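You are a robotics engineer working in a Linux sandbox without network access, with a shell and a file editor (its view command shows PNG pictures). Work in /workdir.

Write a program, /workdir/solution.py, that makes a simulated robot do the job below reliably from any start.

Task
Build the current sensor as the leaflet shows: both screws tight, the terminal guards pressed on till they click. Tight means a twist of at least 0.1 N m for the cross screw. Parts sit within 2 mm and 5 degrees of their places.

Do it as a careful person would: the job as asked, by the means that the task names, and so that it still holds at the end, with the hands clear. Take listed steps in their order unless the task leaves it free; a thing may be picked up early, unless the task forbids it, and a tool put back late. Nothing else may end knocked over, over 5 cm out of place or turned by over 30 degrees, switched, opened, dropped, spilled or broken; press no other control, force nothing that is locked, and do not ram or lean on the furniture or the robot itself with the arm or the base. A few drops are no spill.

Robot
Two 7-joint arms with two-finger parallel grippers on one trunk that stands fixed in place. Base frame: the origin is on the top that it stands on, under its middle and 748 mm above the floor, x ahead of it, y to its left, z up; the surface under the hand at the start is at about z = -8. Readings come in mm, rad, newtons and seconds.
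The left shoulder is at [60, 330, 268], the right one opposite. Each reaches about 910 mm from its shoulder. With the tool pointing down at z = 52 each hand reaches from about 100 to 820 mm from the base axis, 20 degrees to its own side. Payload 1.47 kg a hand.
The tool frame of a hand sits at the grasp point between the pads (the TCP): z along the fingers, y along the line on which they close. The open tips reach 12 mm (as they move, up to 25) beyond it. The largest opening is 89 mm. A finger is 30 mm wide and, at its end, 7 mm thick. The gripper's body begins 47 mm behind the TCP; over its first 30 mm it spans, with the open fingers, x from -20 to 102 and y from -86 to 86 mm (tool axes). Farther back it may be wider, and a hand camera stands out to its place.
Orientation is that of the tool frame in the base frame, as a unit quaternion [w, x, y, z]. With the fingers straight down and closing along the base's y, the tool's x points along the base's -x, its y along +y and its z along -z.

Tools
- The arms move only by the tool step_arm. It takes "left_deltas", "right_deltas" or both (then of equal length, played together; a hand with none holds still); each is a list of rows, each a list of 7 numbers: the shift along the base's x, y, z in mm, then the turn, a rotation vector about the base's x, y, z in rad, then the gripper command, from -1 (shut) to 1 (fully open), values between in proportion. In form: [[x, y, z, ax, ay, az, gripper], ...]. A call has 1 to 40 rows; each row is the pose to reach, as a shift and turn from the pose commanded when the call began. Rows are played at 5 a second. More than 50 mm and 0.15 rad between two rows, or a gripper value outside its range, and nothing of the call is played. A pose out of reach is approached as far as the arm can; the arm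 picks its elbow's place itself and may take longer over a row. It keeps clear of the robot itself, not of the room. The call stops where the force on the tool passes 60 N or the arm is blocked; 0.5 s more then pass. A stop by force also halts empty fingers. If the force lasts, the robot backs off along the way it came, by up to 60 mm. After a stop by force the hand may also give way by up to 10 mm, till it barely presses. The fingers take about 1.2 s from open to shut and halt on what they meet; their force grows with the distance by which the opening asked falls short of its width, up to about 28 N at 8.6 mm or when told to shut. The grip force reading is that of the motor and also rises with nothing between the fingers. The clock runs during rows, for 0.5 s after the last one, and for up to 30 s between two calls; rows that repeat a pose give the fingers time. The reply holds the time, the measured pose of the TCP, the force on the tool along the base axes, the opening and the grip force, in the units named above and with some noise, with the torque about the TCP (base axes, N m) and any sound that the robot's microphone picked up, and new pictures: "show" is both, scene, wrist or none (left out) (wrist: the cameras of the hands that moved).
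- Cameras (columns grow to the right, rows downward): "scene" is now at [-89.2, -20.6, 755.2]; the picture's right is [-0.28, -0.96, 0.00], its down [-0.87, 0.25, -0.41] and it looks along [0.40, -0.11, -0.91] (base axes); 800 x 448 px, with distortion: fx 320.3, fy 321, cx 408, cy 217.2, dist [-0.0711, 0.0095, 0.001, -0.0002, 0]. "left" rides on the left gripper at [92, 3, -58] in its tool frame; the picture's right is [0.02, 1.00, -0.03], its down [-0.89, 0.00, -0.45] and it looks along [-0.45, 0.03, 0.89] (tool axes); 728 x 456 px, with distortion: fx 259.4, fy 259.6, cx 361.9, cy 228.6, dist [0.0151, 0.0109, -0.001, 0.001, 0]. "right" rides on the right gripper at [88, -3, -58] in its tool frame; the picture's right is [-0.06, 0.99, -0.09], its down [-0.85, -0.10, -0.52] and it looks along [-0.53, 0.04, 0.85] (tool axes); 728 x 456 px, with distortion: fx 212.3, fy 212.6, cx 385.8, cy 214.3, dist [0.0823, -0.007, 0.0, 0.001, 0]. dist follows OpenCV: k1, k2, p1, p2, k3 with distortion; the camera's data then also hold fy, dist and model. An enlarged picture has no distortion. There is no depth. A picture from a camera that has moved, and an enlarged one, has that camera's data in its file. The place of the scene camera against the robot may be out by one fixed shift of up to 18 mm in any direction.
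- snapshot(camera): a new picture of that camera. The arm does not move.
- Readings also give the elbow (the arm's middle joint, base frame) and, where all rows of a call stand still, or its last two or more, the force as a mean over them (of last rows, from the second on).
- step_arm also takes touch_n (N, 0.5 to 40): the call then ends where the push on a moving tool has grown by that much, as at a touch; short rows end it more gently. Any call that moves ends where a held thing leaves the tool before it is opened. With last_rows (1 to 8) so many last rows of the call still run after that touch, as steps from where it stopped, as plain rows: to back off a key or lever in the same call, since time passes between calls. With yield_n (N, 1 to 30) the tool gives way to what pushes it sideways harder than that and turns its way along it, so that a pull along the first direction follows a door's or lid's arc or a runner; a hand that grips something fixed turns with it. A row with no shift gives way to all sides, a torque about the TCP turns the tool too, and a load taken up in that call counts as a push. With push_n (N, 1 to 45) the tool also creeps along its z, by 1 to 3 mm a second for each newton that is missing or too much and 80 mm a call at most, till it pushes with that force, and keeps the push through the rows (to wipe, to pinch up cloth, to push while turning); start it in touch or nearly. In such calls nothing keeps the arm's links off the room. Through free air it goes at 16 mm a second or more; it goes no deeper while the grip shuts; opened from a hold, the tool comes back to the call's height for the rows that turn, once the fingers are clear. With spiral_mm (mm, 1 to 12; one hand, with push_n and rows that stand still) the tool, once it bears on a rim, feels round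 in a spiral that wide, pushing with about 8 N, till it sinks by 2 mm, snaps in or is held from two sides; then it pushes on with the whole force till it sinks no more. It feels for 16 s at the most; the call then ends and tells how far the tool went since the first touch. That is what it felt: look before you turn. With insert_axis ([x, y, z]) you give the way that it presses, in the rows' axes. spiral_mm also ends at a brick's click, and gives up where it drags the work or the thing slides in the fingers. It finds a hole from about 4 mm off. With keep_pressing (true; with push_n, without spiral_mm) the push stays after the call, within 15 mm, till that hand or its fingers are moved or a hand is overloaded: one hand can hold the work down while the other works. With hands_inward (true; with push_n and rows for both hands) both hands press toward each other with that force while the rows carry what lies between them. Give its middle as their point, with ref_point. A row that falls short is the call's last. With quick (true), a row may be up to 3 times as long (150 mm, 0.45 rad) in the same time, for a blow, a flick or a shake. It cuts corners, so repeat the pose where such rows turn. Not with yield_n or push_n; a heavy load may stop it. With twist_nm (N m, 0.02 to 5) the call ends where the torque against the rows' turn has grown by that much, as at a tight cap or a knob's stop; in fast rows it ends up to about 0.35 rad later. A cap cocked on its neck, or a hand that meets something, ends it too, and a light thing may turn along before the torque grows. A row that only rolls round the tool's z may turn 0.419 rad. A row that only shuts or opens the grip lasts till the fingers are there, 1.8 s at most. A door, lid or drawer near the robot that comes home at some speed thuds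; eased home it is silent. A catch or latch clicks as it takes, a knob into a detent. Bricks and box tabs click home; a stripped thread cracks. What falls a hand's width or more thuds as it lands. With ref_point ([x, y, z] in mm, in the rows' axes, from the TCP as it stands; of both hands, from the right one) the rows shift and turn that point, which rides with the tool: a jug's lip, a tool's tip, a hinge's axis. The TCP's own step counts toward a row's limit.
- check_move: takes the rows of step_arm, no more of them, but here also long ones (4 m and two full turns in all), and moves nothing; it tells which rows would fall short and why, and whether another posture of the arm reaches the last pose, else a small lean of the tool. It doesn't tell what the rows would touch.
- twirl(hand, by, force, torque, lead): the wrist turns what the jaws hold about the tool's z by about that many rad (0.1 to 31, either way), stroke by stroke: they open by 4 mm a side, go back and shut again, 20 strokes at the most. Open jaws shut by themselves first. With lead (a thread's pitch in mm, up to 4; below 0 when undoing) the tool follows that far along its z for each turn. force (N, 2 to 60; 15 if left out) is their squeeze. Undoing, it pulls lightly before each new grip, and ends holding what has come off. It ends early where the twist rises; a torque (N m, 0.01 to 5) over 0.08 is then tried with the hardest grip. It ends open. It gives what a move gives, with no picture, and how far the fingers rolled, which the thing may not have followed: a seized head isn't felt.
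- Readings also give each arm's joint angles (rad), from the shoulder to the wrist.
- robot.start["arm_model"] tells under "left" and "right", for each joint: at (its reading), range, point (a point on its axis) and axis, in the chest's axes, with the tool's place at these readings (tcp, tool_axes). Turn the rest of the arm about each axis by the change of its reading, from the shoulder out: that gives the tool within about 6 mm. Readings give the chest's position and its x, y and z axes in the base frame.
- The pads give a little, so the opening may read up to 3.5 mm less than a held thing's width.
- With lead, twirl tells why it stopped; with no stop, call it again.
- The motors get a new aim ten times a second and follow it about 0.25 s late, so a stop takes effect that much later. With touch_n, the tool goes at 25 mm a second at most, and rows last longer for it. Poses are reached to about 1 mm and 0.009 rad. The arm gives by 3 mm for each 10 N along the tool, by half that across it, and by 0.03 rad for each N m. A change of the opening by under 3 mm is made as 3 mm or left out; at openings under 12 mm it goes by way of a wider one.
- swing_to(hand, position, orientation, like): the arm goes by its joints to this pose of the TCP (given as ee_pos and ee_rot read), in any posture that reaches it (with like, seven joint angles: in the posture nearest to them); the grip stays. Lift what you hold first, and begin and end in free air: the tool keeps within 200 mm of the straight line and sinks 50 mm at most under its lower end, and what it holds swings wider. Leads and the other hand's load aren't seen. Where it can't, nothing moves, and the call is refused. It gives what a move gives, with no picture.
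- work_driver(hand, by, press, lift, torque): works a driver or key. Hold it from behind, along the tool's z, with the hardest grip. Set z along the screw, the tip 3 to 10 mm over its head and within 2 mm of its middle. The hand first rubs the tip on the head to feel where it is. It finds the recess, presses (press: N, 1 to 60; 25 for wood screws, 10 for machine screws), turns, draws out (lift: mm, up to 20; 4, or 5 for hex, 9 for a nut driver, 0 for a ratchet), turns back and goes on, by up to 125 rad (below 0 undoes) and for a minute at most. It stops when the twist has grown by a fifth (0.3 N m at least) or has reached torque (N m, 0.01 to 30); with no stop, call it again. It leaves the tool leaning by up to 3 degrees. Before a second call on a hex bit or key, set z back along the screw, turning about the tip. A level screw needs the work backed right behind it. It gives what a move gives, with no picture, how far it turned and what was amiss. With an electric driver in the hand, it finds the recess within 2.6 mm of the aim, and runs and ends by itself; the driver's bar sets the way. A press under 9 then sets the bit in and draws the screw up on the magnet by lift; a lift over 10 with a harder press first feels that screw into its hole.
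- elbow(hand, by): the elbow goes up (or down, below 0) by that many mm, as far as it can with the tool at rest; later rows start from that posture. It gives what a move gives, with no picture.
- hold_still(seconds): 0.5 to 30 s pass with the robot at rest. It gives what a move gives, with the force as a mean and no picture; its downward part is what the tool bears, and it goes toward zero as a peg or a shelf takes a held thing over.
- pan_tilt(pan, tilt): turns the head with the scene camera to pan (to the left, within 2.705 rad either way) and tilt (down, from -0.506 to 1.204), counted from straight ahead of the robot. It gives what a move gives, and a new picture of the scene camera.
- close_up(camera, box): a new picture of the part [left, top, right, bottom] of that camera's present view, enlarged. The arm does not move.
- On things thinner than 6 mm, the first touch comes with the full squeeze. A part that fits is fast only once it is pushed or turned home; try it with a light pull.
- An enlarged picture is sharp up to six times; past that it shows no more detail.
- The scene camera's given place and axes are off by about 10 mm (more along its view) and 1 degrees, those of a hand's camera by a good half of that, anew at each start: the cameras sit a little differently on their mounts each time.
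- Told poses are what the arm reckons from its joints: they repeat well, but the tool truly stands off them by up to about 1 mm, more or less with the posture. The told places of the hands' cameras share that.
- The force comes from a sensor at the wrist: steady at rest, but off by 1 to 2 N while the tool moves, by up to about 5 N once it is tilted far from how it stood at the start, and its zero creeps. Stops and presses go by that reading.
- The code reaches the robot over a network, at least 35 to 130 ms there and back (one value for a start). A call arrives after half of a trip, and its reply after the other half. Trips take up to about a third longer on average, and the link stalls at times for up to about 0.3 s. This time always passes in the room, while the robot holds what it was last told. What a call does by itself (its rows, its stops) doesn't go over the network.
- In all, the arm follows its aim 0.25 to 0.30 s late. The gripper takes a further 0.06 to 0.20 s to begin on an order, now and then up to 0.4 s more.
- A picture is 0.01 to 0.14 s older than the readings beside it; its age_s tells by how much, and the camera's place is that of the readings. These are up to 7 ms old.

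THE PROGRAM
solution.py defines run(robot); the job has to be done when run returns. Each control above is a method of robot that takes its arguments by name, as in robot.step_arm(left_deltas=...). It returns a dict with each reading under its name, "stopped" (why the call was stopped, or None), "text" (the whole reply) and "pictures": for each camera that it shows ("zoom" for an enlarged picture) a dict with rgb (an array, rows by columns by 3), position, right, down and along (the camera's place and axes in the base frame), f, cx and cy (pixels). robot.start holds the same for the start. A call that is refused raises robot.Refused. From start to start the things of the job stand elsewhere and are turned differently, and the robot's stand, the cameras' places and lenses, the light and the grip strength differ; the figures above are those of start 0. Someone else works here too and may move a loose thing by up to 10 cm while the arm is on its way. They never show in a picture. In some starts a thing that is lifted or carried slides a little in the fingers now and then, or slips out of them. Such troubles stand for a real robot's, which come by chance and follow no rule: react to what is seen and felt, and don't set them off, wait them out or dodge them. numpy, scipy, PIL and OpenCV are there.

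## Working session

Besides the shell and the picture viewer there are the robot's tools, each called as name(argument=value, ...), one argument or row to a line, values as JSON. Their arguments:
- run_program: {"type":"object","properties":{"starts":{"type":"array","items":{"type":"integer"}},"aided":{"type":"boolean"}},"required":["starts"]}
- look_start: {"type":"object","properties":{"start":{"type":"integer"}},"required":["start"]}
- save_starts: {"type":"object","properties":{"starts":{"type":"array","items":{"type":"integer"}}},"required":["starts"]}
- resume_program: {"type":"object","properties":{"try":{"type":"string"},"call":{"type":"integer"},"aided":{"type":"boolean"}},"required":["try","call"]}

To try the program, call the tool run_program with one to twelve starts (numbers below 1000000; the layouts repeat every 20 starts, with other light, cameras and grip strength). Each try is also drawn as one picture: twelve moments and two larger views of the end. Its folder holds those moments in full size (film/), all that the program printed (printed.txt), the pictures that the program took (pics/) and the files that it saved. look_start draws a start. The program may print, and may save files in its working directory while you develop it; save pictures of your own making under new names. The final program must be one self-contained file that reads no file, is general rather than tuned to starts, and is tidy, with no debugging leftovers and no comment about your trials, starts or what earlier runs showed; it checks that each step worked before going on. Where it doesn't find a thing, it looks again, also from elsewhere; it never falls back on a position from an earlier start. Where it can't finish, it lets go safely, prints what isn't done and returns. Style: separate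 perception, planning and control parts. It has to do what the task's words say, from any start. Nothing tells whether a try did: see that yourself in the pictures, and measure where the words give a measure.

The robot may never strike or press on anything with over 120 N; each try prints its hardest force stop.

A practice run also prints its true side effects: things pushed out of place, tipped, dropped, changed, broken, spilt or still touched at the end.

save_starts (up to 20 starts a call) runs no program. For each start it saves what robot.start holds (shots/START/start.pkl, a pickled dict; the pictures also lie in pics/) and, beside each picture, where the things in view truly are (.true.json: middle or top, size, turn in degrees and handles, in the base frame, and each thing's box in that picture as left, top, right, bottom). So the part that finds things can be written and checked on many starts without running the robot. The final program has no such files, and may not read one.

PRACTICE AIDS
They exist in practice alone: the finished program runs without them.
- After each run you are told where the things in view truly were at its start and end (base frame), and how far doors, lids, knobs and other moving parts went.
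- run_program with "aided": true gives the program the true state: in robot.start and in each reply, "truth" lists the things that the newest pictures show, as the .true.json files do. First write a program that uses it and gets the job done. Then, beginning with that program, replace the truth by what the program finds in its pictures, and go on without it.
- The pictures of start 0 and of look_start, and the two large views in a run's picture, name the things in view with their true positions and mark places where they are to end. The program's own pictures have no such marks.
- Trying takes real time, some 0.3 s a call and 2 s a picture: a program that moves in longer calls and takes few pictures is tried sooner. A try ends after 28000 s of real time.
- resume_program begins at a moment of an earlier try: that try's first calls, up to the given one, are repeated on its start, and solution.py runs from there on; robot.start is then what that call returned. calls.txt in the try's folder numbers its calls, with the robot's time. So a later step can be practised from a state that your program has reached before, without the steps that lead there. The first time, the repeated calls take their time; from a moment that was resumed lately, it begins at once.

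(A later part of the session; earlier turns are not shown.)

```bash
cd /workdir && cat src/17_kinds.py src/18_world.py src/20_picture.py
```

```text
NONE = (0, 0)
HALF_TURN = turn(np.pi * EZ)


class Kind:
    """A kind of thing: its model, how it looks from above and how it may lie.

    A pattern lists frames round one middle: colour, weight, outer half sizes and inner half sizes.
    A rest is a height and a turn; odd rests are those of a thing that has tumbled.
    """

    def __init__(self, name, count, shape, pattern, rests=((0, (0, 0, 0)),), odd_rests=(), same=(HALF_TURN,), part=True):
        self.name, self.count, self.shape, self.pattern, self.part = name, count, shape, pattern, part
        self.rests, self.odd_rests = rests, odd_rests
        self.symmetries = [np.eye(4), *same]
        self.small = np.ptp(shape.bounds, axis=0).max() < 40


def rack_kind(name, half_span, half_length, height):
    rails = (half_span + 4, half_length), (half_span - 4, 99)
    pattern = (("light", 1.2, *rails), ("light", -0.6, (half_span - 8, half_length), (99, 8)),
               ("light", -0.6, (half_span + 18, half_length + 14), (half_span + 10, half_length + 6)))
    return Kind(name, 1, rack_shape(half_span, half_length, height), pattern, part=False)


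QUARTER = np.pi / 2
ON_OTHER_FACES = [(0, k * QUARTER * EX) for k in (1, 2)] + [(0, QUARTER * EY)]
CORE = Kind("core", 3, core_shape(),
            (("other", 1, (11, 8), NONE), ("other", -0.7, (31, 28), (23, 20)), ("blue", -1, (11, 8), NONE),
             ("warm", -1, (11, 8), NONE), ("light", -0.35, (11, 8), NONE)), odd_rests=ON_OTHER_FACES)
BAR = Kind("bar", 3, bar_shape(), (("warm", 1, (47, 5), NONE), ("warm", -0.6, (60, 15), (53, 10))),
           [(0, 0 * EY), (12, 0 * EY), (0, 0.13 * EY), (0, -0.13 * EY), (0, 0.21 * EY), (0, -0.21 * EY)],
           [(0, k * angle * EX) for k in SIGNS for angle in (0.6, 0.95)] + [(0, QUARTER * EX)],
           (HALF_TURN, turn(np.pi * EX), turn(np.pi * EY)))
BLOCK = Kind("sensing block", 3, block_shape(), (("blue", 1.1, (11, 9), NONE), ("blue", -1, (27, 25), (20, 18))),
             odd_rests=ON_OTHER_FACES)
BOARD = Kind("board", 1, board_shape(), (("laminate", 1.2, (60, 19), NONE), ("laminate", -1, (71, 29), (65, 23))),
             [(0, 0 * EY), (4, 0 * EY), (10, 0 * EY)] + [(0, k * v) for k in SIGNS for v in (0.1 * EY, 0.17 * EX)],
             same=())
HOOD = Kind("hood", 1, hood_shape(), (("light", 1, (78, 24), NONE), ("light", -0.9, (100, 46), (92, 38))), same=())
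SCREW = Kind("screw", 2, screw_shape(),
             (("other", 1.1, (4, 4), NONE), ("other", -0.8, (16, 16), (11, 11)), ("blue", -1, (4, 4), NONE),
              ("warm", -1, (4, 4), NONE)), [(0, 1.32 * EY)], [(0, np.pi * EY)], same=())
GUARD = Kind("terminal guard", 2, guard_shape(), (("warm", 1, (52, 6), NONE), ("warm", -0.6, (66, 19), (59, 13))),
             odd_rests=[(0, k * 0.11 * EY) for k in SIGNS] + [(10, 0 * EY)])
DRIVER = Kind("screwdriver", 1, driver_shape(),
              (("dark", 0.5, (28, 11), NONE), ("warm", 0.7, (50, 8), (34, 99)), ("warm", -1, (25, 11), NONE)),
              [(0, QUARTER * EY)], same=(), part=False)
HOLDER = Kind("screw holder", 1, holder_shape(), (("light", 1, (32, 12), NONE), ("light", -1.5, (47, 27), (40, 20))),
              part=False)
KINDS = (rack_kind("bar rack", 28.1, 62.2, 12.0), rack_kind("board rack", 45.1, 20.0, 10.0), HOLDER, DRIVER,
         HOOD, BOARD, GUARD, BAR, BLOCK, CORE, SCREW)
FIXTURE_PATTERN = (("dark", 0.3, (78, 46), NONE), ("blue", -0.4, (78, 46), NONE), ("light", 0.25, (96, 62), (88, 54)),
                   ("dark", -0.2, (96, 62), (88, 54)), ("blue", 0.45, (111, 60), (98, 60)),
                   ("blue", -0.3, (125, 80), (114, 72)))
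SURE, LIKELY = 0.55, 0.33


class Thing:
    """A thing on the table: its kind, its model and the pose in which it was last seen."""

    def __init__(self, kind, shape, T, trust=1.0):
        self.kind, self.shape, self.pose, self.trust = kind, shape, T, trust
        self.seat = None

    @property
    def centre(self):
        return apply(self.pose, np.mean(self.shape.bounds, 0))

    @property
    def radius(self):
        return norm(np.diff(self.shape.bounds, axis=0)) / 2

    @property
    def screen(self):
        return self.shape, self.pose


def box_distance(points, low, high):
    outside = np.maximum(np.subtract(low, points), points - high)
    return np.linalg.norm(np.maximum(outside, 0), axis=-1) + np.minimum(outside.max(-1), 0)


def post_distance(points, x, y, radius, top):
    return np.maximum(np.hypot(points[..., 0] - x, points[..., 1] - y) - radius, points[..., 2] - top)


def mast_distance(points):
    """How far points are from the mast that bears the scene camera, with its foot and bracket."""
    lean = -0.14 * np.maximum(points[..., 2] - 100, 0)
    return np.min([post_distance(points, 0, 0, 50, 38), post_distance(points, 0, 0, 37, 100),
                   box_distance(points, (-105, -21, 80), (75, 21, 107)), post_distance(points, lean, 0, 28, 900),
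                   np.linalg.norm(points - (-110, 0, 760), axis=-1) - 90], 0)


def column_distance(points, sides=SIGNS):
    """How far points are from the columns on which the arms stand."""
    return np.min([[post_distance(points, 60, 330 * k, 52, 330), post_distance(points, 60, 330 * k, 64, 25),
                    post_distance(points, -5, 330 * k, 45, 70)] for k in sides], (0, 1))


class World:
    """What is known about the table and the things on it."""

    def __init__(self):
        self.table = -5.0
        self.scale = 1.0
        self.fixture, self.base = Thing(None, fixture_shape(), np.eye(4)), Thing(None, base_shape(), np.eye(4))
        self.things = [self.fixture, self.base]

    def resize(self, scale):
        self.base.shape = self.base.shape.scaled(scale / self.scale)
        self.scale = scale

    def shape(self, kind):
        return kind.shape.scaled(self.scale if kind.part else 1.0)

    def loose(self, kind):
        return [thing for thing in self.things if thing.kind is kind and thing.seat is None]

    def fitted(self):
        return [thing for thing in self.things if thing.seat is not None]

    def near(self, point, reach, skip=()):
        return [t for t in self.things if t not in skip and norm(t.centre - point) < reach + t.radius]

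    def move_base(self, T):
        self.base.pose = T
        for thing in self.fitted():
            thing.pose = T @ thing.seat

    def backdrop_distance(self, points):
        """How far points are from the leaflet, the bins and the shelves behind the fixture."""
        x, y, z = np.moveaxis(apply(inverse(self.fixture.pose), points), -1, 0)
        leaflet = np.max([0.82 * (165 - y) + 0.57 * z, z - 300, np.abs(x) - 260], 0)
        return np.minimum(leaflet, 430 - y)

    def is_open(self, point):
        """Whether a part could lie at this point of the table."""
        x, y, _ = apply(inverse(self.fixture.pose), point)
        return min(mast_distance(point), column_distance(point)) > 3 and abs(x) < 625 and y < 400

    def room_distance(self, points):
        """How far points are from the table top and from all that is tall, but for the arms."""
        return np.min([points[..., 2] - self.table, mast_distance(points), self.backdrop_distance(points)], 0)

    def distance(self, points, skip=()):
        """How far points are from the room, the arms' columns and the boxes round the things."""
        found = np.minimum(self.room_distance(points), column_distance(points))
        low = points[..., 2] < self.table + 130
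        for thing in self.things:
            if thing not in skip and low.any():
                local = apply(inverse(thing.pose), points[low])
                found[low] = np.minimum(found[low], box_distance(local, *thing.shape.bounds))
        return found
# ----------------------------------------------------------------------------------------------
# Perception: pictures and the fit of edge models to them
# ----------------------------------------------------------------------------------------------

class Picture:
    """A picture with its lens and the pose of its camera."""

    DIRECTIONS = 8

    def __init__(self, data, camera, name):
        self.rgb = data["rgb"]
        self.camera = camera
        self.name = name
        self.focal = np.array([data["f"], data.get("fy", data["f"])], float)
        self.centre = np.array([data["cx"], data["cy"]], float)
        self.dist = np.array(data.get("dist", np.zeros(5)), float)
        self.size = np.array(self.rgb.shape[1::-1])
        self.screens = []
        self._cache = {}

    @property
    def eye(self):
        return self.camera[:3, 3]

    def pixels(self, local):
        """Pixels of points given in the camera's frame; points out of sight land far outside."""
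        depth = local[..., 2:]
        p = local[..., :2] / np.maximum(depth, 1e-3)
        if self.dist.any():
            k1, k2, p1, p2, k3 = self.dist
            x, y = p[..., :1], p[..., 1:]
            r2 = np.minimum(x * x + y * y, 5.0)
            p = p * (1 + r2 * (k1 + r2 * (k2 + r2 * k3))) + (r2 < 5) * np.concatenate(
                [2 * p1 * x * y + p2 * (r2 + 2 * x * x), p1 * (r2 + 2 * y * y) + 2 * p2 * x * y], -1)
        return np.where(depth > 1, np.clip(p * self.focal + self.centre, -1e4, 1e4), -1e4)

    def project(self, points):
        return self.pixels(apply(inverse(self.camera), points))

    def contains(self, pixels, margin=0):
        return ((pixels >= margin) & (pixels <= self.size - 1 - margin)).all(-1)

    def rays(self, pixels):
        p = (np.asarray(pixels, float) - self.centre) / self.focal
        if self.dist.any():
            p = cv2.undistortPoints(p.reshape(-1, 1, 2), np.eye(3), self.dist).reshape(p.shape)
        return unit(np.concatenate([p, np.ones_like(p[..., :1])], -1)) @ self.camera[:3, :3].T

    def at_height(self, pixels, z):
        rays = self.rays(pixels)
        return self.eye + rays * (z - self.eye[2]) / np.minimum(rays[..., 2:], -1e-3)

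    def density(self, point):
        """Pixels for each mm at that point."""
        return self.focal[0] / max(apply(inverse(self.camera), point)[2], 20.0)

    def colours(self, points, image=None):
        return lookup(self.rgb if image is None else image, self.project(points))

    def tones(self, blur):
        """The picture on a scale on which edges between dark faces count, too."""
        key = ("tones", blur)
        if key not in self._cache:
            smooth = cv2.GaussianBlur(self.rgb.astype(np.float32), (0, 0), blur)
            self._cache[key] = smooth
        return self._cache[key]

    def edge_maps(self, spread):
        """For each direction of a normal, how clearly an edge runs within spread pixels (0 to 1)."""
        key = ("edges", spread)
        if key not in self._cache:
            tones = self.tones(1.0)
            level = np.sqrt(tones.mean(2) + 20) / 12
            gx, gy = (cv2.Sobel(tones, cv2.CV_32F, *d, scale=1 / 8) for d in ((1, 0), (0, 1)))
            xx, yy, xy = (gx * gx).sum(2), (gy * gy).sum(2), (gx * gy).sum(2)
            power = (xx + yy) / level ** 2
            strength = power / (power + 25 + 6 * np.median(power[::4, ::4]))
            angle = np.arctan2(2 * xy, xx - yy)
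            disc = cv2.getStructuringElement(cv2.MORPH_ELLIPSE, (spread // 2 * 2 + 1,) * 2)
            maps = []
            for k in range(self.DIRECTIONS):
                match = np.maximum(np.cos(angle - np.float32(2 * np.pi * k / self.DIRECTIONS)), 0) ** 3
                maps.append(cv2.GaussianBlur(cv2.dilate(strength * match, disc), (0, 0), 0.3 + spread / 2))
            self._cache[key] = np.stack(maps)
        return self._cache[key]

    def cropped(self, points, margin):
        """The part of the picture round these points."""
        pixels, rim = self.project(points), margin * self.density(np.mean(points, 0))
        low = np.clip(pixels.min(0) - rim, 0, self.size - 16).astype(int)
        high = np.clip(pixels.max(0) + rim, low + 16, self.size).astype(int)
        (f, fy), (cx, cy) = self.focal, self.centre - low
        data = dict(rgb=self.rgb[low[1]:high[1], low[0]:high[0]], f=f, fy=fy, cx=cx, cy=cy, dist=self.dist)
        part = Picture(data, self.camera, self.name)
        part.screens = self.screens
        return part


def pieced(tiles, whole):
    """Joins enlarged pictures taken from one place, each as bright as it is in the whole view."""
    f = np.median([t.focal[0] for t in tiles])
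    low = np.floor(np.min([-t.centre / t.focal * f for t in tiles], 0))
    size = np.ceil(np.max([(t.size - t.centre) / t.focal * f for t in tiles], 0) - low).astype(int)
    rgb = np.zeros((size[1], size[0], 3), np.uint8)
    for t in tiles:
        ratio = f / t.focal
        warp = np.column_stack([np.diag(ratio), -t.centre * ratio - low])
        probes = np.array(list(itertools.product(np.linspace(0.05, 0.95, 20), repeat=2))) * t.size
        gain = np.median((whole.colours(t.eye + 1e3 * t.rays(probes)) + 1.0) / (lookup(t.rgb, probes) + 1.0), 0)
        evened = np.clip(t.rgb * gain.astype(np.float32), 1, 255).astype(np.uint8)
        cv2.warpAffine(evened, warp, size.tolist(), rgb, cv2.INTER_LINEAR, cv2.BORDER_TRANSPARENT)
    joined = Picture(dict(rgb=rgb, f=f, cx=-low[0], cy=-low[1]), whole.camera, whole.name)
    joined.screens = whole.screens
    return joined


def lookup(image, pixels):
    """The image's values at these pixels, interpolated."""
    flat = np.asarray(pixels, np.float32).reshape(-1, 2)
    padded = np.zeros((len(flat) // 1024 + 1, 1024, 2), np.float32)
    padded.reshape(-1, 2)[:len(flat)] = flat
    values = cv2.remap(image, padded, None, cv2.INTER_LINEAR, borderMode=cv2.BORDER_REPLICATE)
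    return values.reshape(-1, *image.shape[2:])[:len(flat)].reshape(*np.shape(pixels)[:-1], *image.shape[2:])


def unscreened(picture, points, screens=()):
    """Which points the camera sees past the hands and past the screens, given as (shape, pose)."""
    seen = picture.contains(picture.project(points), 3)
    for shape, T in [*picture.screens, *screens]:
        back = inverse(T)
        seen[seen] = ~shape.hides(apply(back, points[seen]), apply(back, picture.eye), shape.fringe)
    return seen


def visible_edges(picture, shape, T, screens=()):
    """The edge samples of a shape at pose T that the picture shows: their places and pixel normals."""
    eye = apply(inverse(T), picture.eye)
    points, tangents = shape.edges(eye)
    seen = ~shape.hides(points, eye, -0.06)
    seen[seen] = unscreened(picture, apply(T, points[seen]), screens)
    seen &= np.abs((unit(points - eye) * tangents).sum(1)) < 0.96
    points, tangents = points[seen], tangents[seen]
    along = unit(picture.project(apply(T, points + 0.1 * tangents)) - picture.project(apply(T, points)))
    return points, along @ np.array([[0.0, 1.0], [-1.0, 0.0]])


def edge_candidates(picture, pixels, normals, reach, count=4):
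    """The clearest colour steps along each normal: their offsets in pixels and their clarity (0 to 1)."""
    step = max(reach / 20, 0.5)
    blur = 0.7 if step < 0.8 else 1.0 if step < 1.6 else 2.0
    offsets = np.arange(-np.ceil(reach / step) - 2, np.ceil(reach / step) + 3) * step
    across = np.stack([-normals[:, 1], normals[:, 0]], 1)
    line = pixels[:, None] + offsets[:, None] * normals[:, None]
    profile = np.mean([lookup(picture.tones(blur), line + k * across[:, None]) for k in (-1.5, 0, 1.5)], 0)
    slope = np.linalg.norm(profile[:, 2:] - profile[:, :-2], axis=2) / (2 * step)
    before, here, after = slope[:, :-2], slope[:, 1:-1], slope[:, 2:]
    contrast = here * np.hypot(blur, 0.8) / np.sqrt(profile[:, 2:-2].mean(2) + 20)
    peaks = np.where((here > before) & (here >= after) & picture.contains(line[:, 2:-2], 1), contrast, 0)
    exact = offsets[2:-2] + step * np.clip(0.5 * (before - after) / np.minimum(before - 2 * here + after, -1e-6), -1, 1)
    best = np.argsort(-peaks, 1)[:, :count]
    peaks = np.take_along_axis(peaks, best, 1)
    clarity = peaks ** 2 / (peaks ** 2 + 0.4 ** 2) * np.sqrt(peaks / (peaks[:, :1] + 1e-9))
    return np.take_along_axis(exact, best, 1), np.where(peaks > 0.12, clarity, 0)


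class Sighting:
    """The edge samples of one shape in one picture, each with the colour steps found near it."""

    def __init__(self, picture, shape, T, reach, screens=()):
        self.picture = picture
        self.points, self.normals = visible_edges(picture, shape, T, screens)
        self.density = picture.density(apply(T, self.points.mean(0) if len(self.points) else np.zeros(3)))
        self.pixels = picture.project(apply(T, self.points))
        self.offsets, self.clarity = edge_candidates(picture, self.pixels, self.normals,
                                                     max(reach * self.density, 2.5))

    def moved(self, local):
        """How far the samples lie from where they were, along their normals, in pixels."""
        return ((self.picture.pixels(local) - self.pixels) * self.normals).sum(1)

    def match(self, moved, tolerance):
        """For each sample the way to the likeliest colour step in pixels, and the trust in it."""
        gaps = self.offsets - moved[:, None]
        trust = self.clarity * np.exp(-0.5 * (gaps / max(tolerance * self.density, 0.8)) ** 2)
        best = trust.argmax(1)[:, None]
        return np.take_along_axis(gaps, best, 1)[:, 0], np.take_along_axis(trust, best, 1)[:, 0]


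def settle(sightings, model, x, sigma, tolerance):
    """Gauss-Newton steps on x (prior: 0, give or take sigma); model(x) gives each sighting's camera points."""
    moved = [s.moved(p) for s, p in zip(sightings, model(x))]
    free = np.flatnonzero(sigma > 0)
    columns = []
    for i in free:
        nudge = np.eye(len(x))[i] * sigma[i] * 1e-3
        columns.append(np.concatenate([s.moved(p) - m for s, p, m in zip(sightings, model(x + nudge), moved)]) * 1e3)
    J = np.stack(columns, 1)
    cuts = np.cumsum([len(m) for m in moved])[:-1]
    start, change = x[free] / sigma[free], np.zeros(len(free))
    for width in tolerance * np.array([1.6, 1.3, 1.0, 1.0]):
        gaps, weights = [], []
        for s, m, d in zip(sightings, moved, np.split(J @ change, cuts)):
            gap, trust = s.match(m + d, width)
            gaps.append(gap)
            weights.append(trust / (1 + (max(width, 0.2) * s.density) ** 2))
        weighted = J.T * np.concatenate(weights)
        information = weighted @ J + np.eye(len(free))
        change += np.linalg.solve(information, weighted @ np.concatenate(gaps) - start - change)
    x, doubt = x.copy(), np.zeros(len(x))
    x[free] += change * sigma[free]
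    doubt[free] = np.sqrt(np.diag(np.linalg.inv(information))) * sigma[free]
    return x, doubt


def nudged(T, x):
    """Pose T shifted by x[:3] and turned by x[3:6], in its own axes."""
    return T @ pose(x[:3], rot(x[3:6]))


class Fit:
    """A pose found in pictures, with the share of the model's edges that they confirm."""

    def __init__(self, T, support, doubt):
        self.pose, self.support, self.doubt = T, support, doubt


def fit_pose(pictures, shape, prior, sigma, reach=2.0, screens=(), frame=None):
    """Refines a pose; sigma tells how far it may be off along and about the axes of frame (else: of the base)."""
    frame = pose(apply(prior, shape.bounds.mean(0))) if frame is None else frame
    inside, x = inverse(frame) @ prior, np.zeros(6)
    while True:
        sightings = [Sighting(p, shape, nudged(frame, x) @ inside, reach, screens) for p in pictures]

        def model(x):
            return [apply(inverse(s.picture.camera) @ nudged(frame, x) @ inside, s.points) for s in sightings]

        x, doubt = settle(sightings, model, x, np.asarray(sigma, float), reach / 3)
        if reach <= 0.6:
            break
        reach = max(reach * 0.55, 0.6)
    trust = np.concatenate([s.match(s.moved(p), 0.25)[1] for s, p in zip(sightings, model(x))])
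    return Fit(nudged(frame, x) @ inside, trust.sum() / max(len(trust), 20), doubt)


def best_shift(picture, shape, T, reach, screens=(), spread=2):
    """Slides the shape's edges over the picture: the best score and the pose, at the same height, that gives it."""
    points, normals = visible_edges(picture, shape, T, screens)
    origin = picture.project(T[:3, 3])
    if len(points) < 12:
        return 0.0, T
    thin = len(points) // 250 + 1
    pixels = np.round(picture.project(apply(T, points[::thin]))).astype(int)
    bins = np.round(np.arctan2(normals[::thin, 1], normals[::thin, 0]) / np.pi * Picture.DIRECTIONS).astype(int)
    n = int(np.ceil(reach * picture.density(T[:3, 3]) / spread))
    steps = np.arange(-n, n + 1) * spread
    columns = np.clip(pixels[:, :1] + steps, 0, picture.size[0] - 1)
    rows = np.clip(pixels[:, 1:] + steps, 0, picture.size[1] - 1)
    maps = picture.edge_maps(spread)
    scores = maps[bins[:, None, None] % Picture.DIRECTIONS, rows[:, :, None], columns[:, None, :]].mean(0)
    row, column = np.unravel_index(scores.argmax(), scores.shape)
    return float(scores.max()), pose(picture.at_height(origin + (steps[column], steps[row]), T[2, 3]), T[:3, :3])
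```

```bash
cd /workdir && cat src/22_colour.py src/24_calibrate.py src/26_recognise.py src/60_setup.py
```

```text
# ----------------------------------------------------------------------------------------------
# Perception: finding things by their colour and outline
# ----------------------------------------------------------------------------------------------

def ramp(values, low, high):
    return np.clip((values - low) / (high - low), 0, 1)


class PlanView:
    """A picture laid out on a level plane, with a map (0 to 1) for each kind of colour."""

    def __init__(self, picture, low, high, z, step):
        self.picture, self.z, self.step = picture, z, step
        xs, ys = (np.arange(a, b, step) for a, b in zip(low, high))
        self.points = np.stack([*np.meshgrid(xs, ys), np.full((len(ys), len(xs)), z)], -1)
        pixels = picture.project(self.points)
        self.rgb = lookup(cv2.blur(picture.rgb, (3, 3)), pixels).astype(np.float32)
        self.shown = picture.contains(pixels) & self.rgb.any(2)
        r, g, b = np.moveaxis(self.rgb, 2, 0)
        greenness = (g - r) / (g + r + 20)
        self.mat = self.mat_colour(self.shown & (greenness > 0.1) & (g > 0.85 * b))
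        mat_r, mat_g, _ = np.moveaxis(self.mat, 2, 0)
        green = ramp(greenness * (mat_g + mat_r + 20) / np.maximum(mat_g - mat_r, 5), 0.35, 0.75)
        blue = ramp((b - g) / (b + g + 20), 0.06, 0.2) * ramp((b - r) / (b + r + 20), 0.1, 0.25)
        warm = ramp((r - b) / (r + b + 20), 0.14, 0.28) * ramp((r - g) / (r + g + 20), 0.0, 0.04)
        grey = (1 - green) * (1 - blue) * (1 - warm)
        ratios = np.log((self.rgb + 12) / (self.mat + 12))
        tint = np.hypot(ratios[..., 0] - ratios[..., 1], ratios[..., 2] - ratios[..., 1])
        value = self.rgb.max(2) / mat_g
        maps = dict(blue=blue, warm=warm, grey=grey, light=grey * ramp(value, 0.65, 0.95),
                    dark=ramp(value, 0.8, 0.55) * (1 - blue) * (1 - warm),
                    other=ramp(np.hypot(tint, 0.6 * ratios[..., 1]), 0.1, 0.28))
        maps["laminate"] = maps["other"] * ramp(greenness, 0.05, 0.12) * (1 - blue) * ramp(value, 1.2, 1.0)
        self.maps = {name: (values * self.shown).astype(np.float32) for name, values in maps.items()}

    def mat_colour(self, greenish):
        """The colour that the bare mat has at each place, with its shadows and its sheen."""
        typical = np.median(self.rgb[greenish], 0) if greenish.any() else np.array([60, 150, 110], np.float32)
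        ratios = np.log((self.rgb + 12) / (typical + 12))
        bare = greenish & (np.abs(ratios[..., 2] - ratios[..., 1]) < 0.14) & (ratios[..., 1] > -0.9)
        size = np.maximum(np.array(bare.shape[::-1]) * self.step // 8, 2).astype(int).tolist()
        sums = cv2.resize(np.dstack([self.rgb, np.ones_like(bare)]) * bare[..., None], size, interpolation=cv2.INTER_AREA)
        sums = cv2.GaussianBlur(sums, (0, 0), 3.5) + 0.01 * np.append(typical, 1)
        return cv2.resize((sums[..., :3] / sums[..., 3:]).astype(np.float32), bare.shape[::-1])

    def blank(self, *things):
        """Takes what these things cover out of the colour maps."""
        for thing in things:
            for corners in thing.shape.corners:
                rays = apply(thing.pose, corners) - self.picture.eye
                shadow = self.picture.eye + rays * (self.z - self.picture.eye[2]) / np.minimum(rays[:, 2:], -1)
                cells = cv2.convexHull(np.round((shadow - self.points[0, 0])[:, :2] / self.step).astype(np.int32))
                for values in self.maps.values():
                    cv2.fillConvexPoly(values, cells, 0)

    def matches(self, pattern, yaws, scale=1.0):
        """For each place the best score of the pattern, and its yaw."""
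        n = int(max(np.hypot(*outer) for _, _, outer, _ in pattern) * scale / self.step) + 1
        xs, ys = np.meshgrid(*[np.arange(-n, n + 1) * self.step / scale] * 2)
        best, best_yaw = np.full(self.shown.shape, -9.0), np.zeros(self.shown.shape)
        for yaw in yaws:
            u, v = np.abs(xs * np.cos(yaw) + ys * np.sin(yaw)), np.abs(ys * np.cos(yaw) - xs * np.sin(yaw))
            kernels = {}
            for colour, weight, *sizes in pattern:
                outer, inner = (ramp(np.minimum(a - u, b - v) / self.step, -0.5, 0.5) * (a > 0) for a, b in sizes)
                frame = np.maximum(outer - inner, 0)
                kernels[colour] = kernels.get(colour, 0) + weight * frame / frame.sum()
            score = sum(cv2.filter2D(self.maps[c], -1, k, borderType=cv2.BORDER_CONSTANT) for c, k in kernels.items())
            best_yaw[score > best] = yaw
            best = np.maximum(best, score)
        return best, best_yaw

    def peaks(self, pattern, yaws, scale, least, apart, count):
        """The best places of a pattern, as scores and poses."""
        score, yaw = self.matches(pattern, yaws, scale)
        tops = (score == ndimage.maximum_filter(score, int(2 * apart / self.step) | 1)) & (score > least)
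        cells = sorted(map(tuple, np.argwhere(tops)), key=lambda cell: -score[cell])[:count]
        return [(float(score[cell]), pose(self.points[cell], rot(EZ * yaw[cell]))) for cell in cells]
def find_fixture(picture, world, low, high, yaws, step):
    view = PlanView(picture, low, high, world.table + PLATE_THICKNESS + 3, step)
    found = view.peaks(FIXTURE_PATTERN, yaws, world.scale, 0.3, 60, 1)
    return shifted(found[0][1], -3 * EZ) if found else None


def apparent_fixture(picture, world):
    """The pose that the fixture seems to have in a picture whose camera is off its told pose."""
    middle, yaw = world.fixture.pose[:2, 3], heading(world.fixture.pose)
    T = find_fixture(picture, world, middle - 180, middle + 180, yaw + np.linspace(-0.12, 0.12, 7), 2)
    if T is None:
        return None
    for spread, reach, stride in ((6, 9, 0.025), (2, 3, 0.008)):
        options = []
        for farther, spin in itertools.product(np.arange(-4, 5) * stride, np.arange(-2, 3) * stride):
            moved = pose(T[:3, 3] + farther * (T[:3, 3] - picture.eye), rot(EZ * spin) @ T[:3, :3])
            options.append(best_shift(picture, world.fixture.shape, moved, reach, [(world.base.shape, moved)], spread))
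        T = max(options, key=first)[1]
    return T


def rough_camera_error(pictures, seeming, world):
    """The camera's error and the fixture's pose that explain how the fixture seemed to stand."""
    corners = lifted(rectangle(*world.fixture.shape.bounds[1, :2]), 3)
    pixels = [p.project(apply(T, corners)) for p, T in zip(pictures, seeming)]
    sigma = np.array([6, 6, 6, 0.012, 0.012, 0.012, 30, 30, 10, 0.001, 0.001, 0.1])

    def misfit(x):
        points = apply(nudged(world.fixture.pose, x[6:]), corners)
        return np.concatenate([x / sigma] + [(p.pixels(apply(inverse(nudged(p.camera, x)), points)) - u).ravel() / 2
                                             for p, u in zip(pictures, pixels)])

    x = least_squares(misfit, np.zeros(12), x_scale=sigma, loss="soft_l1").x
    return nudged(np.eye(4), x), nudged(world.fixture.pose, x[6:])


def refine_camera_error(pictures, things, reach):
    """Fits the things' edges in all pictures; moves cameras and things, and gives the camera's shift and a size factor."""
    pairs = list(itertools.product(range(len(pictures)), range(len(things))))
    sightings = [Sighting(pictures[i], *things[k].screen, reach, [t.screen for t in things if t is not things[k]])
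                 for i, k in pairs]
    sigma = np.concatenate([[0.02], np.repeat([5, 0.01], 3), np.tile([5, 5, 5, 0.003, 0.003, 0.05], len(things)),
                            np.tile(np.repeat([0.15, 0.0006], 3), len(pictures))])

    def model(x):
        error, *nudges = x[1:].reshape(-1, 6)
        return [apply(inverse(nudged(nudged(pictures[i].camera, error), nudges[len(things) + i]))
                      @ nudged(things[k].pose, nudges[k]), s.points * (1 + k * x[0])) for (i, k), s in zip(pairs, sightings)]

    x, _ = settle(sightings, model, np.zeros(len(sigma)), sigma, reach / 3)
    for picture in pictures:
        picture.camera = nudged(picture.camera, x[1:])
    for k, thing in enumerate(things):
        thing.pose = nudged(thing.pose, x[7 + 6 * k:])
    return nudged(np.eye(4), x[1:]), 1 + x[0]


def find_base(pictures, world):
    """Finds the base in the fixture, either way round, and its size."""
    options = []
    for factor, spin in itertools.product(np.linspace(0.93, 1.09, 11) / world.scale, np.linspace(-0.04, 0.04, 5)):
        shape, T = world.base.shape.scaled(factor), world.fixture.pose @ turn(EZ * spin)
        shifts = [best_shift(p, shape, T, 7) for p in pictures[:2]]
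        options.append((sum(score for score, _ in shifts), factor, max(shifts, key=first)[1]))
    _, factor, T = max(options, key=first)
    world.resize(world.scale * factor)
    return max((fit_pose(pictures, world.base.shape, T @ turn(EZ * way_round), (2, 2, 0.3, 0, 0, 0.02), 1.0,
                         [world.fixture.screen]) for way_round in (0, np.pi)), key=lambda fit: fit.support).pose


def error_by_fingers(pictures, error, tool):
    """Corrects a hand camera's error so that it sees the fingers where they are."""
    for picture in pictures:
        picture.camera = picture.camera @ error
    fit = fit_pose(pictures, fingers_shape(), tool, (0.5, 0.5, 1, 0, 0, 0.005), 2.5, frame=tool)
    log('fingers', fit.support, (inverse(tool) @ fit.pose)[:3, 3])  # DEV
    camera = pictures[0].camera
    return inverse(camera) @ tool @ inverse(fit.pose) @ camera if fit.support > 0.55 else np.eye(4)


def calibrate(pictures, finger_pictures, tool, world):
    """Finds a hand camera's error, the size of the parts and the poses of fixture and base; None if it can't."""
    seeming = [apparent_fixture(p, world) for p in pictures]
    pictures, seeming = [p for p, T in zip(pictures, seeming) if T is not None], [T for T in seeming if T is not None]
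    if len(pictures) < 3:
        return None
    error, world.fixture.pose = rough_camera_error(pictures, seeming, world)
    for picture in pictures:
        picture.camera = picture.camera @ error
    for reach in (3, 2, 1.2, 0.8):
        error = error @ refine_camera_error(pictures, [world.fixture], reach)[0]
    world.base.pose = find_base(pictures, world)
    for reach in (1.0, 0.6, 0.6):
        shift, factor = refine_camera_error(pictures, [world.fixture, world.base], reach)
        error = error @ shift
        world.resize(world.scale * factor)
    fit = fit_pose(pictures, *world.base.screen, (1, 1, 0.3, 0, 0, 0.01), 0.6, [world.fixture.screen])
    shift = error_by_fingers(finger_pictures, error, tool)
    rise = np.mean([(p.camera @ shift - p.camera)[2, 3] for p in pictures])
    for thing in (world.fixture, world.base):
        thing.pose = pose(thing.pose[:3, 3] + rise * EZ, rot(EZ * heading(thing.pose)))
    world.table = world.fixture.pose[2, 3] - PLATE_THICKNESS
    log('calibrated', fit.support, world.scale, error[:3, 3], rotvec(error) * 1e3, fit.pose[:3, 3], fit.pose[2, :2] * 1e3, np.degrees(heading(fit.pose)), (inverse(world.fixture.pose) @ fit.pose)[:3, 3])  # DEV
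    return error @ shift if fit.support > 0.3 else None
def resting_pose(kind, shape, rest, place, yaw):
    """The pose of a thing that lies in this way at a place on the table."""
    height, spin = rest
    T = pose(rotation=rot(EZ * yaw) @ rot(spin))
    corners = apply(T, np.vstack(shape.corners))
    middle = apply(T, (0, 0, 52) if kind is DRIVER else shape.bounds.mean(0))
    return shifted(T, place - (middle[0], middle[1], corners[:, 2].min() - height))


def best_fit(pictures, kind, world, pixel, yaw, rests, screens):
    """Tries the ways in which a thing could lie at a pixel of the first picture."""
    shape, picture = world.shape(kind), pictures[0]
    period = np.pi if len(kind.symmetries) > 1 and rests is kind.rests else 2 * np.pi
    if kind.small:
        yaws = np.arange(0, period, np.pi / 12)
    else:
        yaws = [yaw + flip + spin for flip in np.arange(0, period, np.pi) for spin in (-0.05, 0, 0.05)]
    spread = int(np.clip(1.3 * picture.density(picture.at_height(pixel, world.table)), 2, 12))
    guesses = []
    for rest, angle in itertools.product(rests, yaws):
        T = resting_pose(kind, shape, rest, world.table * EZ, angle)
        place = picture.at_height(pixel, apply(T, shape.bounds.mean(0))[2])
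        guesses.append(best_shift(picture, shape, shifted(T, place * (1, 1, 0)), 8, spread=spread))
    guesses.sort(key=first, reverse=True)
    free = len(rests) > 1
    sigma = (4, 4, 3 if free else 1, *[0.05 if free else 0.01] * 2, 0.2)
    return max((fit_pose(pictures, shape, T, sigma, 2.5, screens) for _, T in guesses[:3]), key=lambda fit: fit.support)


def recognise(pictures, world, low, high, kinds=KINDS):
    """The things that the first picture shows between two corners of the table; more pictures add depth."""
    view = PlanView(pictures[0], low, high, world.table + 7, 2.0)
    view.blank(world.fixture, world.base, *world.fitted())
    found = []
    for kind in kinds:
        shape, radius = world.shape(kind), norm(np.ptp(kind.shape.bounds, axis=0)) / 2
        yaws = np.arange(0, np.pi, np.pi / (2 if kind.small else 36))
        spots = view.peaks(kind.pattern, yaws, world.scale if kind.part else 1.0, 0.35, min(radius, 12), 60)
        spots = [(score, T) for score, T in spots if world.is_open(T[:3, 3]) and unscreened(pictures[0], T[None, :3, 3])[0]]
        tried = 0
        for score, T in spots:
            sure = [thing for thing in found if thing.trust > SURE]
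            if any(t.shape.hides(apply(inverse(t.pose), T[None, :3, 3] - 7 * EZ), apply(inverse(t.pose), pictures[0].eye), 1.5)[0]
                   for t in sure if t.kind is kind or kind.small):
                continue
            tried += 1
            if tried > 3 * kind.count + 2 or sum(thing.kind is kind for thing in sure) >= kind.count:
                break
            crops = [p.cropped(T[None, :3, 3], (1.6 if kind is DRIVER else 1.1) * radius + 16) for p in pictures]
            screens = [t.screen for t in [world.fixture, world.base, *sure] if t.kind is None or not t.kind.small
                       and kind.small and norm(t.centre - T[:3, 3]) < t.radius + radius]
            pixel = crops[0].project(T[:3, 3])
            fit = best_fit(crops, kind, world, pixel, heading(T), kind.rests, screens)
            if fit.support < SURE and kind.odd_rests and score > 0.55:
                odd = best_fit(crops, kind, world, pixel, heading(T), kind.odd_rests, screens)
                fit = odd if odd.support > fit.support + 0.08 else fit
            found.append(Thing(kind, shape, fit.pose, fit.support * min(score + 0.35, 1)))
            found[-1].note = score, fit.support  # DEV
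    return found
# ----------------------------------------------------------------------------------------------
# The job: getting to know the place
# ----------------------------------------------------------------------------------------------

def varied_views(arm, point, count):
    """Easy tool poses from which the camera sees the point, turned as differently as can be."""
    planner, views = arm.planner, []
    for slant, yaw in itertools.product((0.25, -0.2, 0.7), np.arange(8) * np.pi / 4):
        T = arm.view(point, yaw, slant, 215)
        postures, strains = planner.postures([T])
        if len(postures) and planner.hand_room(T)[0] > 35 and planner.arm_room(postures[0])[0] > 25:
            views.append((T, postures[0], strains[0] + abs(slant - 0.25)))
    chosen = [min(views, key=lambda view: view[2])]
    while len(chosen) < count:
        chosen.append(max(views, key=lambda view: min(norm(view[0][:3, 2] - T[:3, 2]) + 0.3 * norm(view[0][:3, 0] - T[:3, 0])
                                                      for T, _, _ in chosen) - 0.45 * view[2]))
    order = min(itertools.permutations(chosen[1:]),
                key=lambda rest: np.abs(np.diff([q for _, q, _ in (chosen[0], *rest)], axis=0)).max(1).sum())
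    return [T for T, _, _ in (chosen[0], *order)]


def calibrate_hand(arm, world):
    """Looks at the fixture from several sides to learn how the hand's camera sits."""
    for count in (5, 8):
        arm.camera.error, pictures = np.eye(4), []
        arm.park()
        tool, aim = arm.pose, world.fixture.pose[:3, 3]
        fingers = [arm.camera.close_up(apply(tool, (0, k * 47, 0)), 26) for k in SIGNS]
        for T in varied_views(arm, aim, count):
            try:
                arm.travel(shifted(T, world.fixture.pose[:3, 3] - aim))
            except Unreachable:
                continue
            arm.rest(1)
            pictures.append(arm.camera.close_up(apply(world.fixture.pose, world.fixture.shape.box), 22 if pictures else 50))
            seeming = apparent_fixture(pictures[0], world) if len(pictures) == 1 else None
            if seeming is not None:
                world.fixture.pose = pose((*seeming[:2, 3], aim[2]), seeming[:3, :3])
        keep(pictures, 'cal')  # DEV
        error = calibrate(pictures, fingers, tool, world)
        if error is not None:
            arm.camera.error = error
            return
    raise Trouble(f"the {arm.side} camera does not make out the base")


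def calibrate_scene(camera, world):
    """Corrects the scene camera by the fixture, whose place the hands' cameras have measured."""
    picture = camera.close_up(apply(world.fixture.pose, world.fixture.shape.box), 45)
    keep([picture], 'fix')  # DEV
    T = apparent_fixture(picture, world)
    if T is not None:
        T = fit_pose([picture], world.fixture.shape, T, (10, 10, 15, 0.02, 0.02, 0.02), 3, [(world.base.shape, T)]).pose
        camera.error = camera.error @ inverse(picture.camera) @ world.fixture.pose @ inverse(T) @ picture.camera
```

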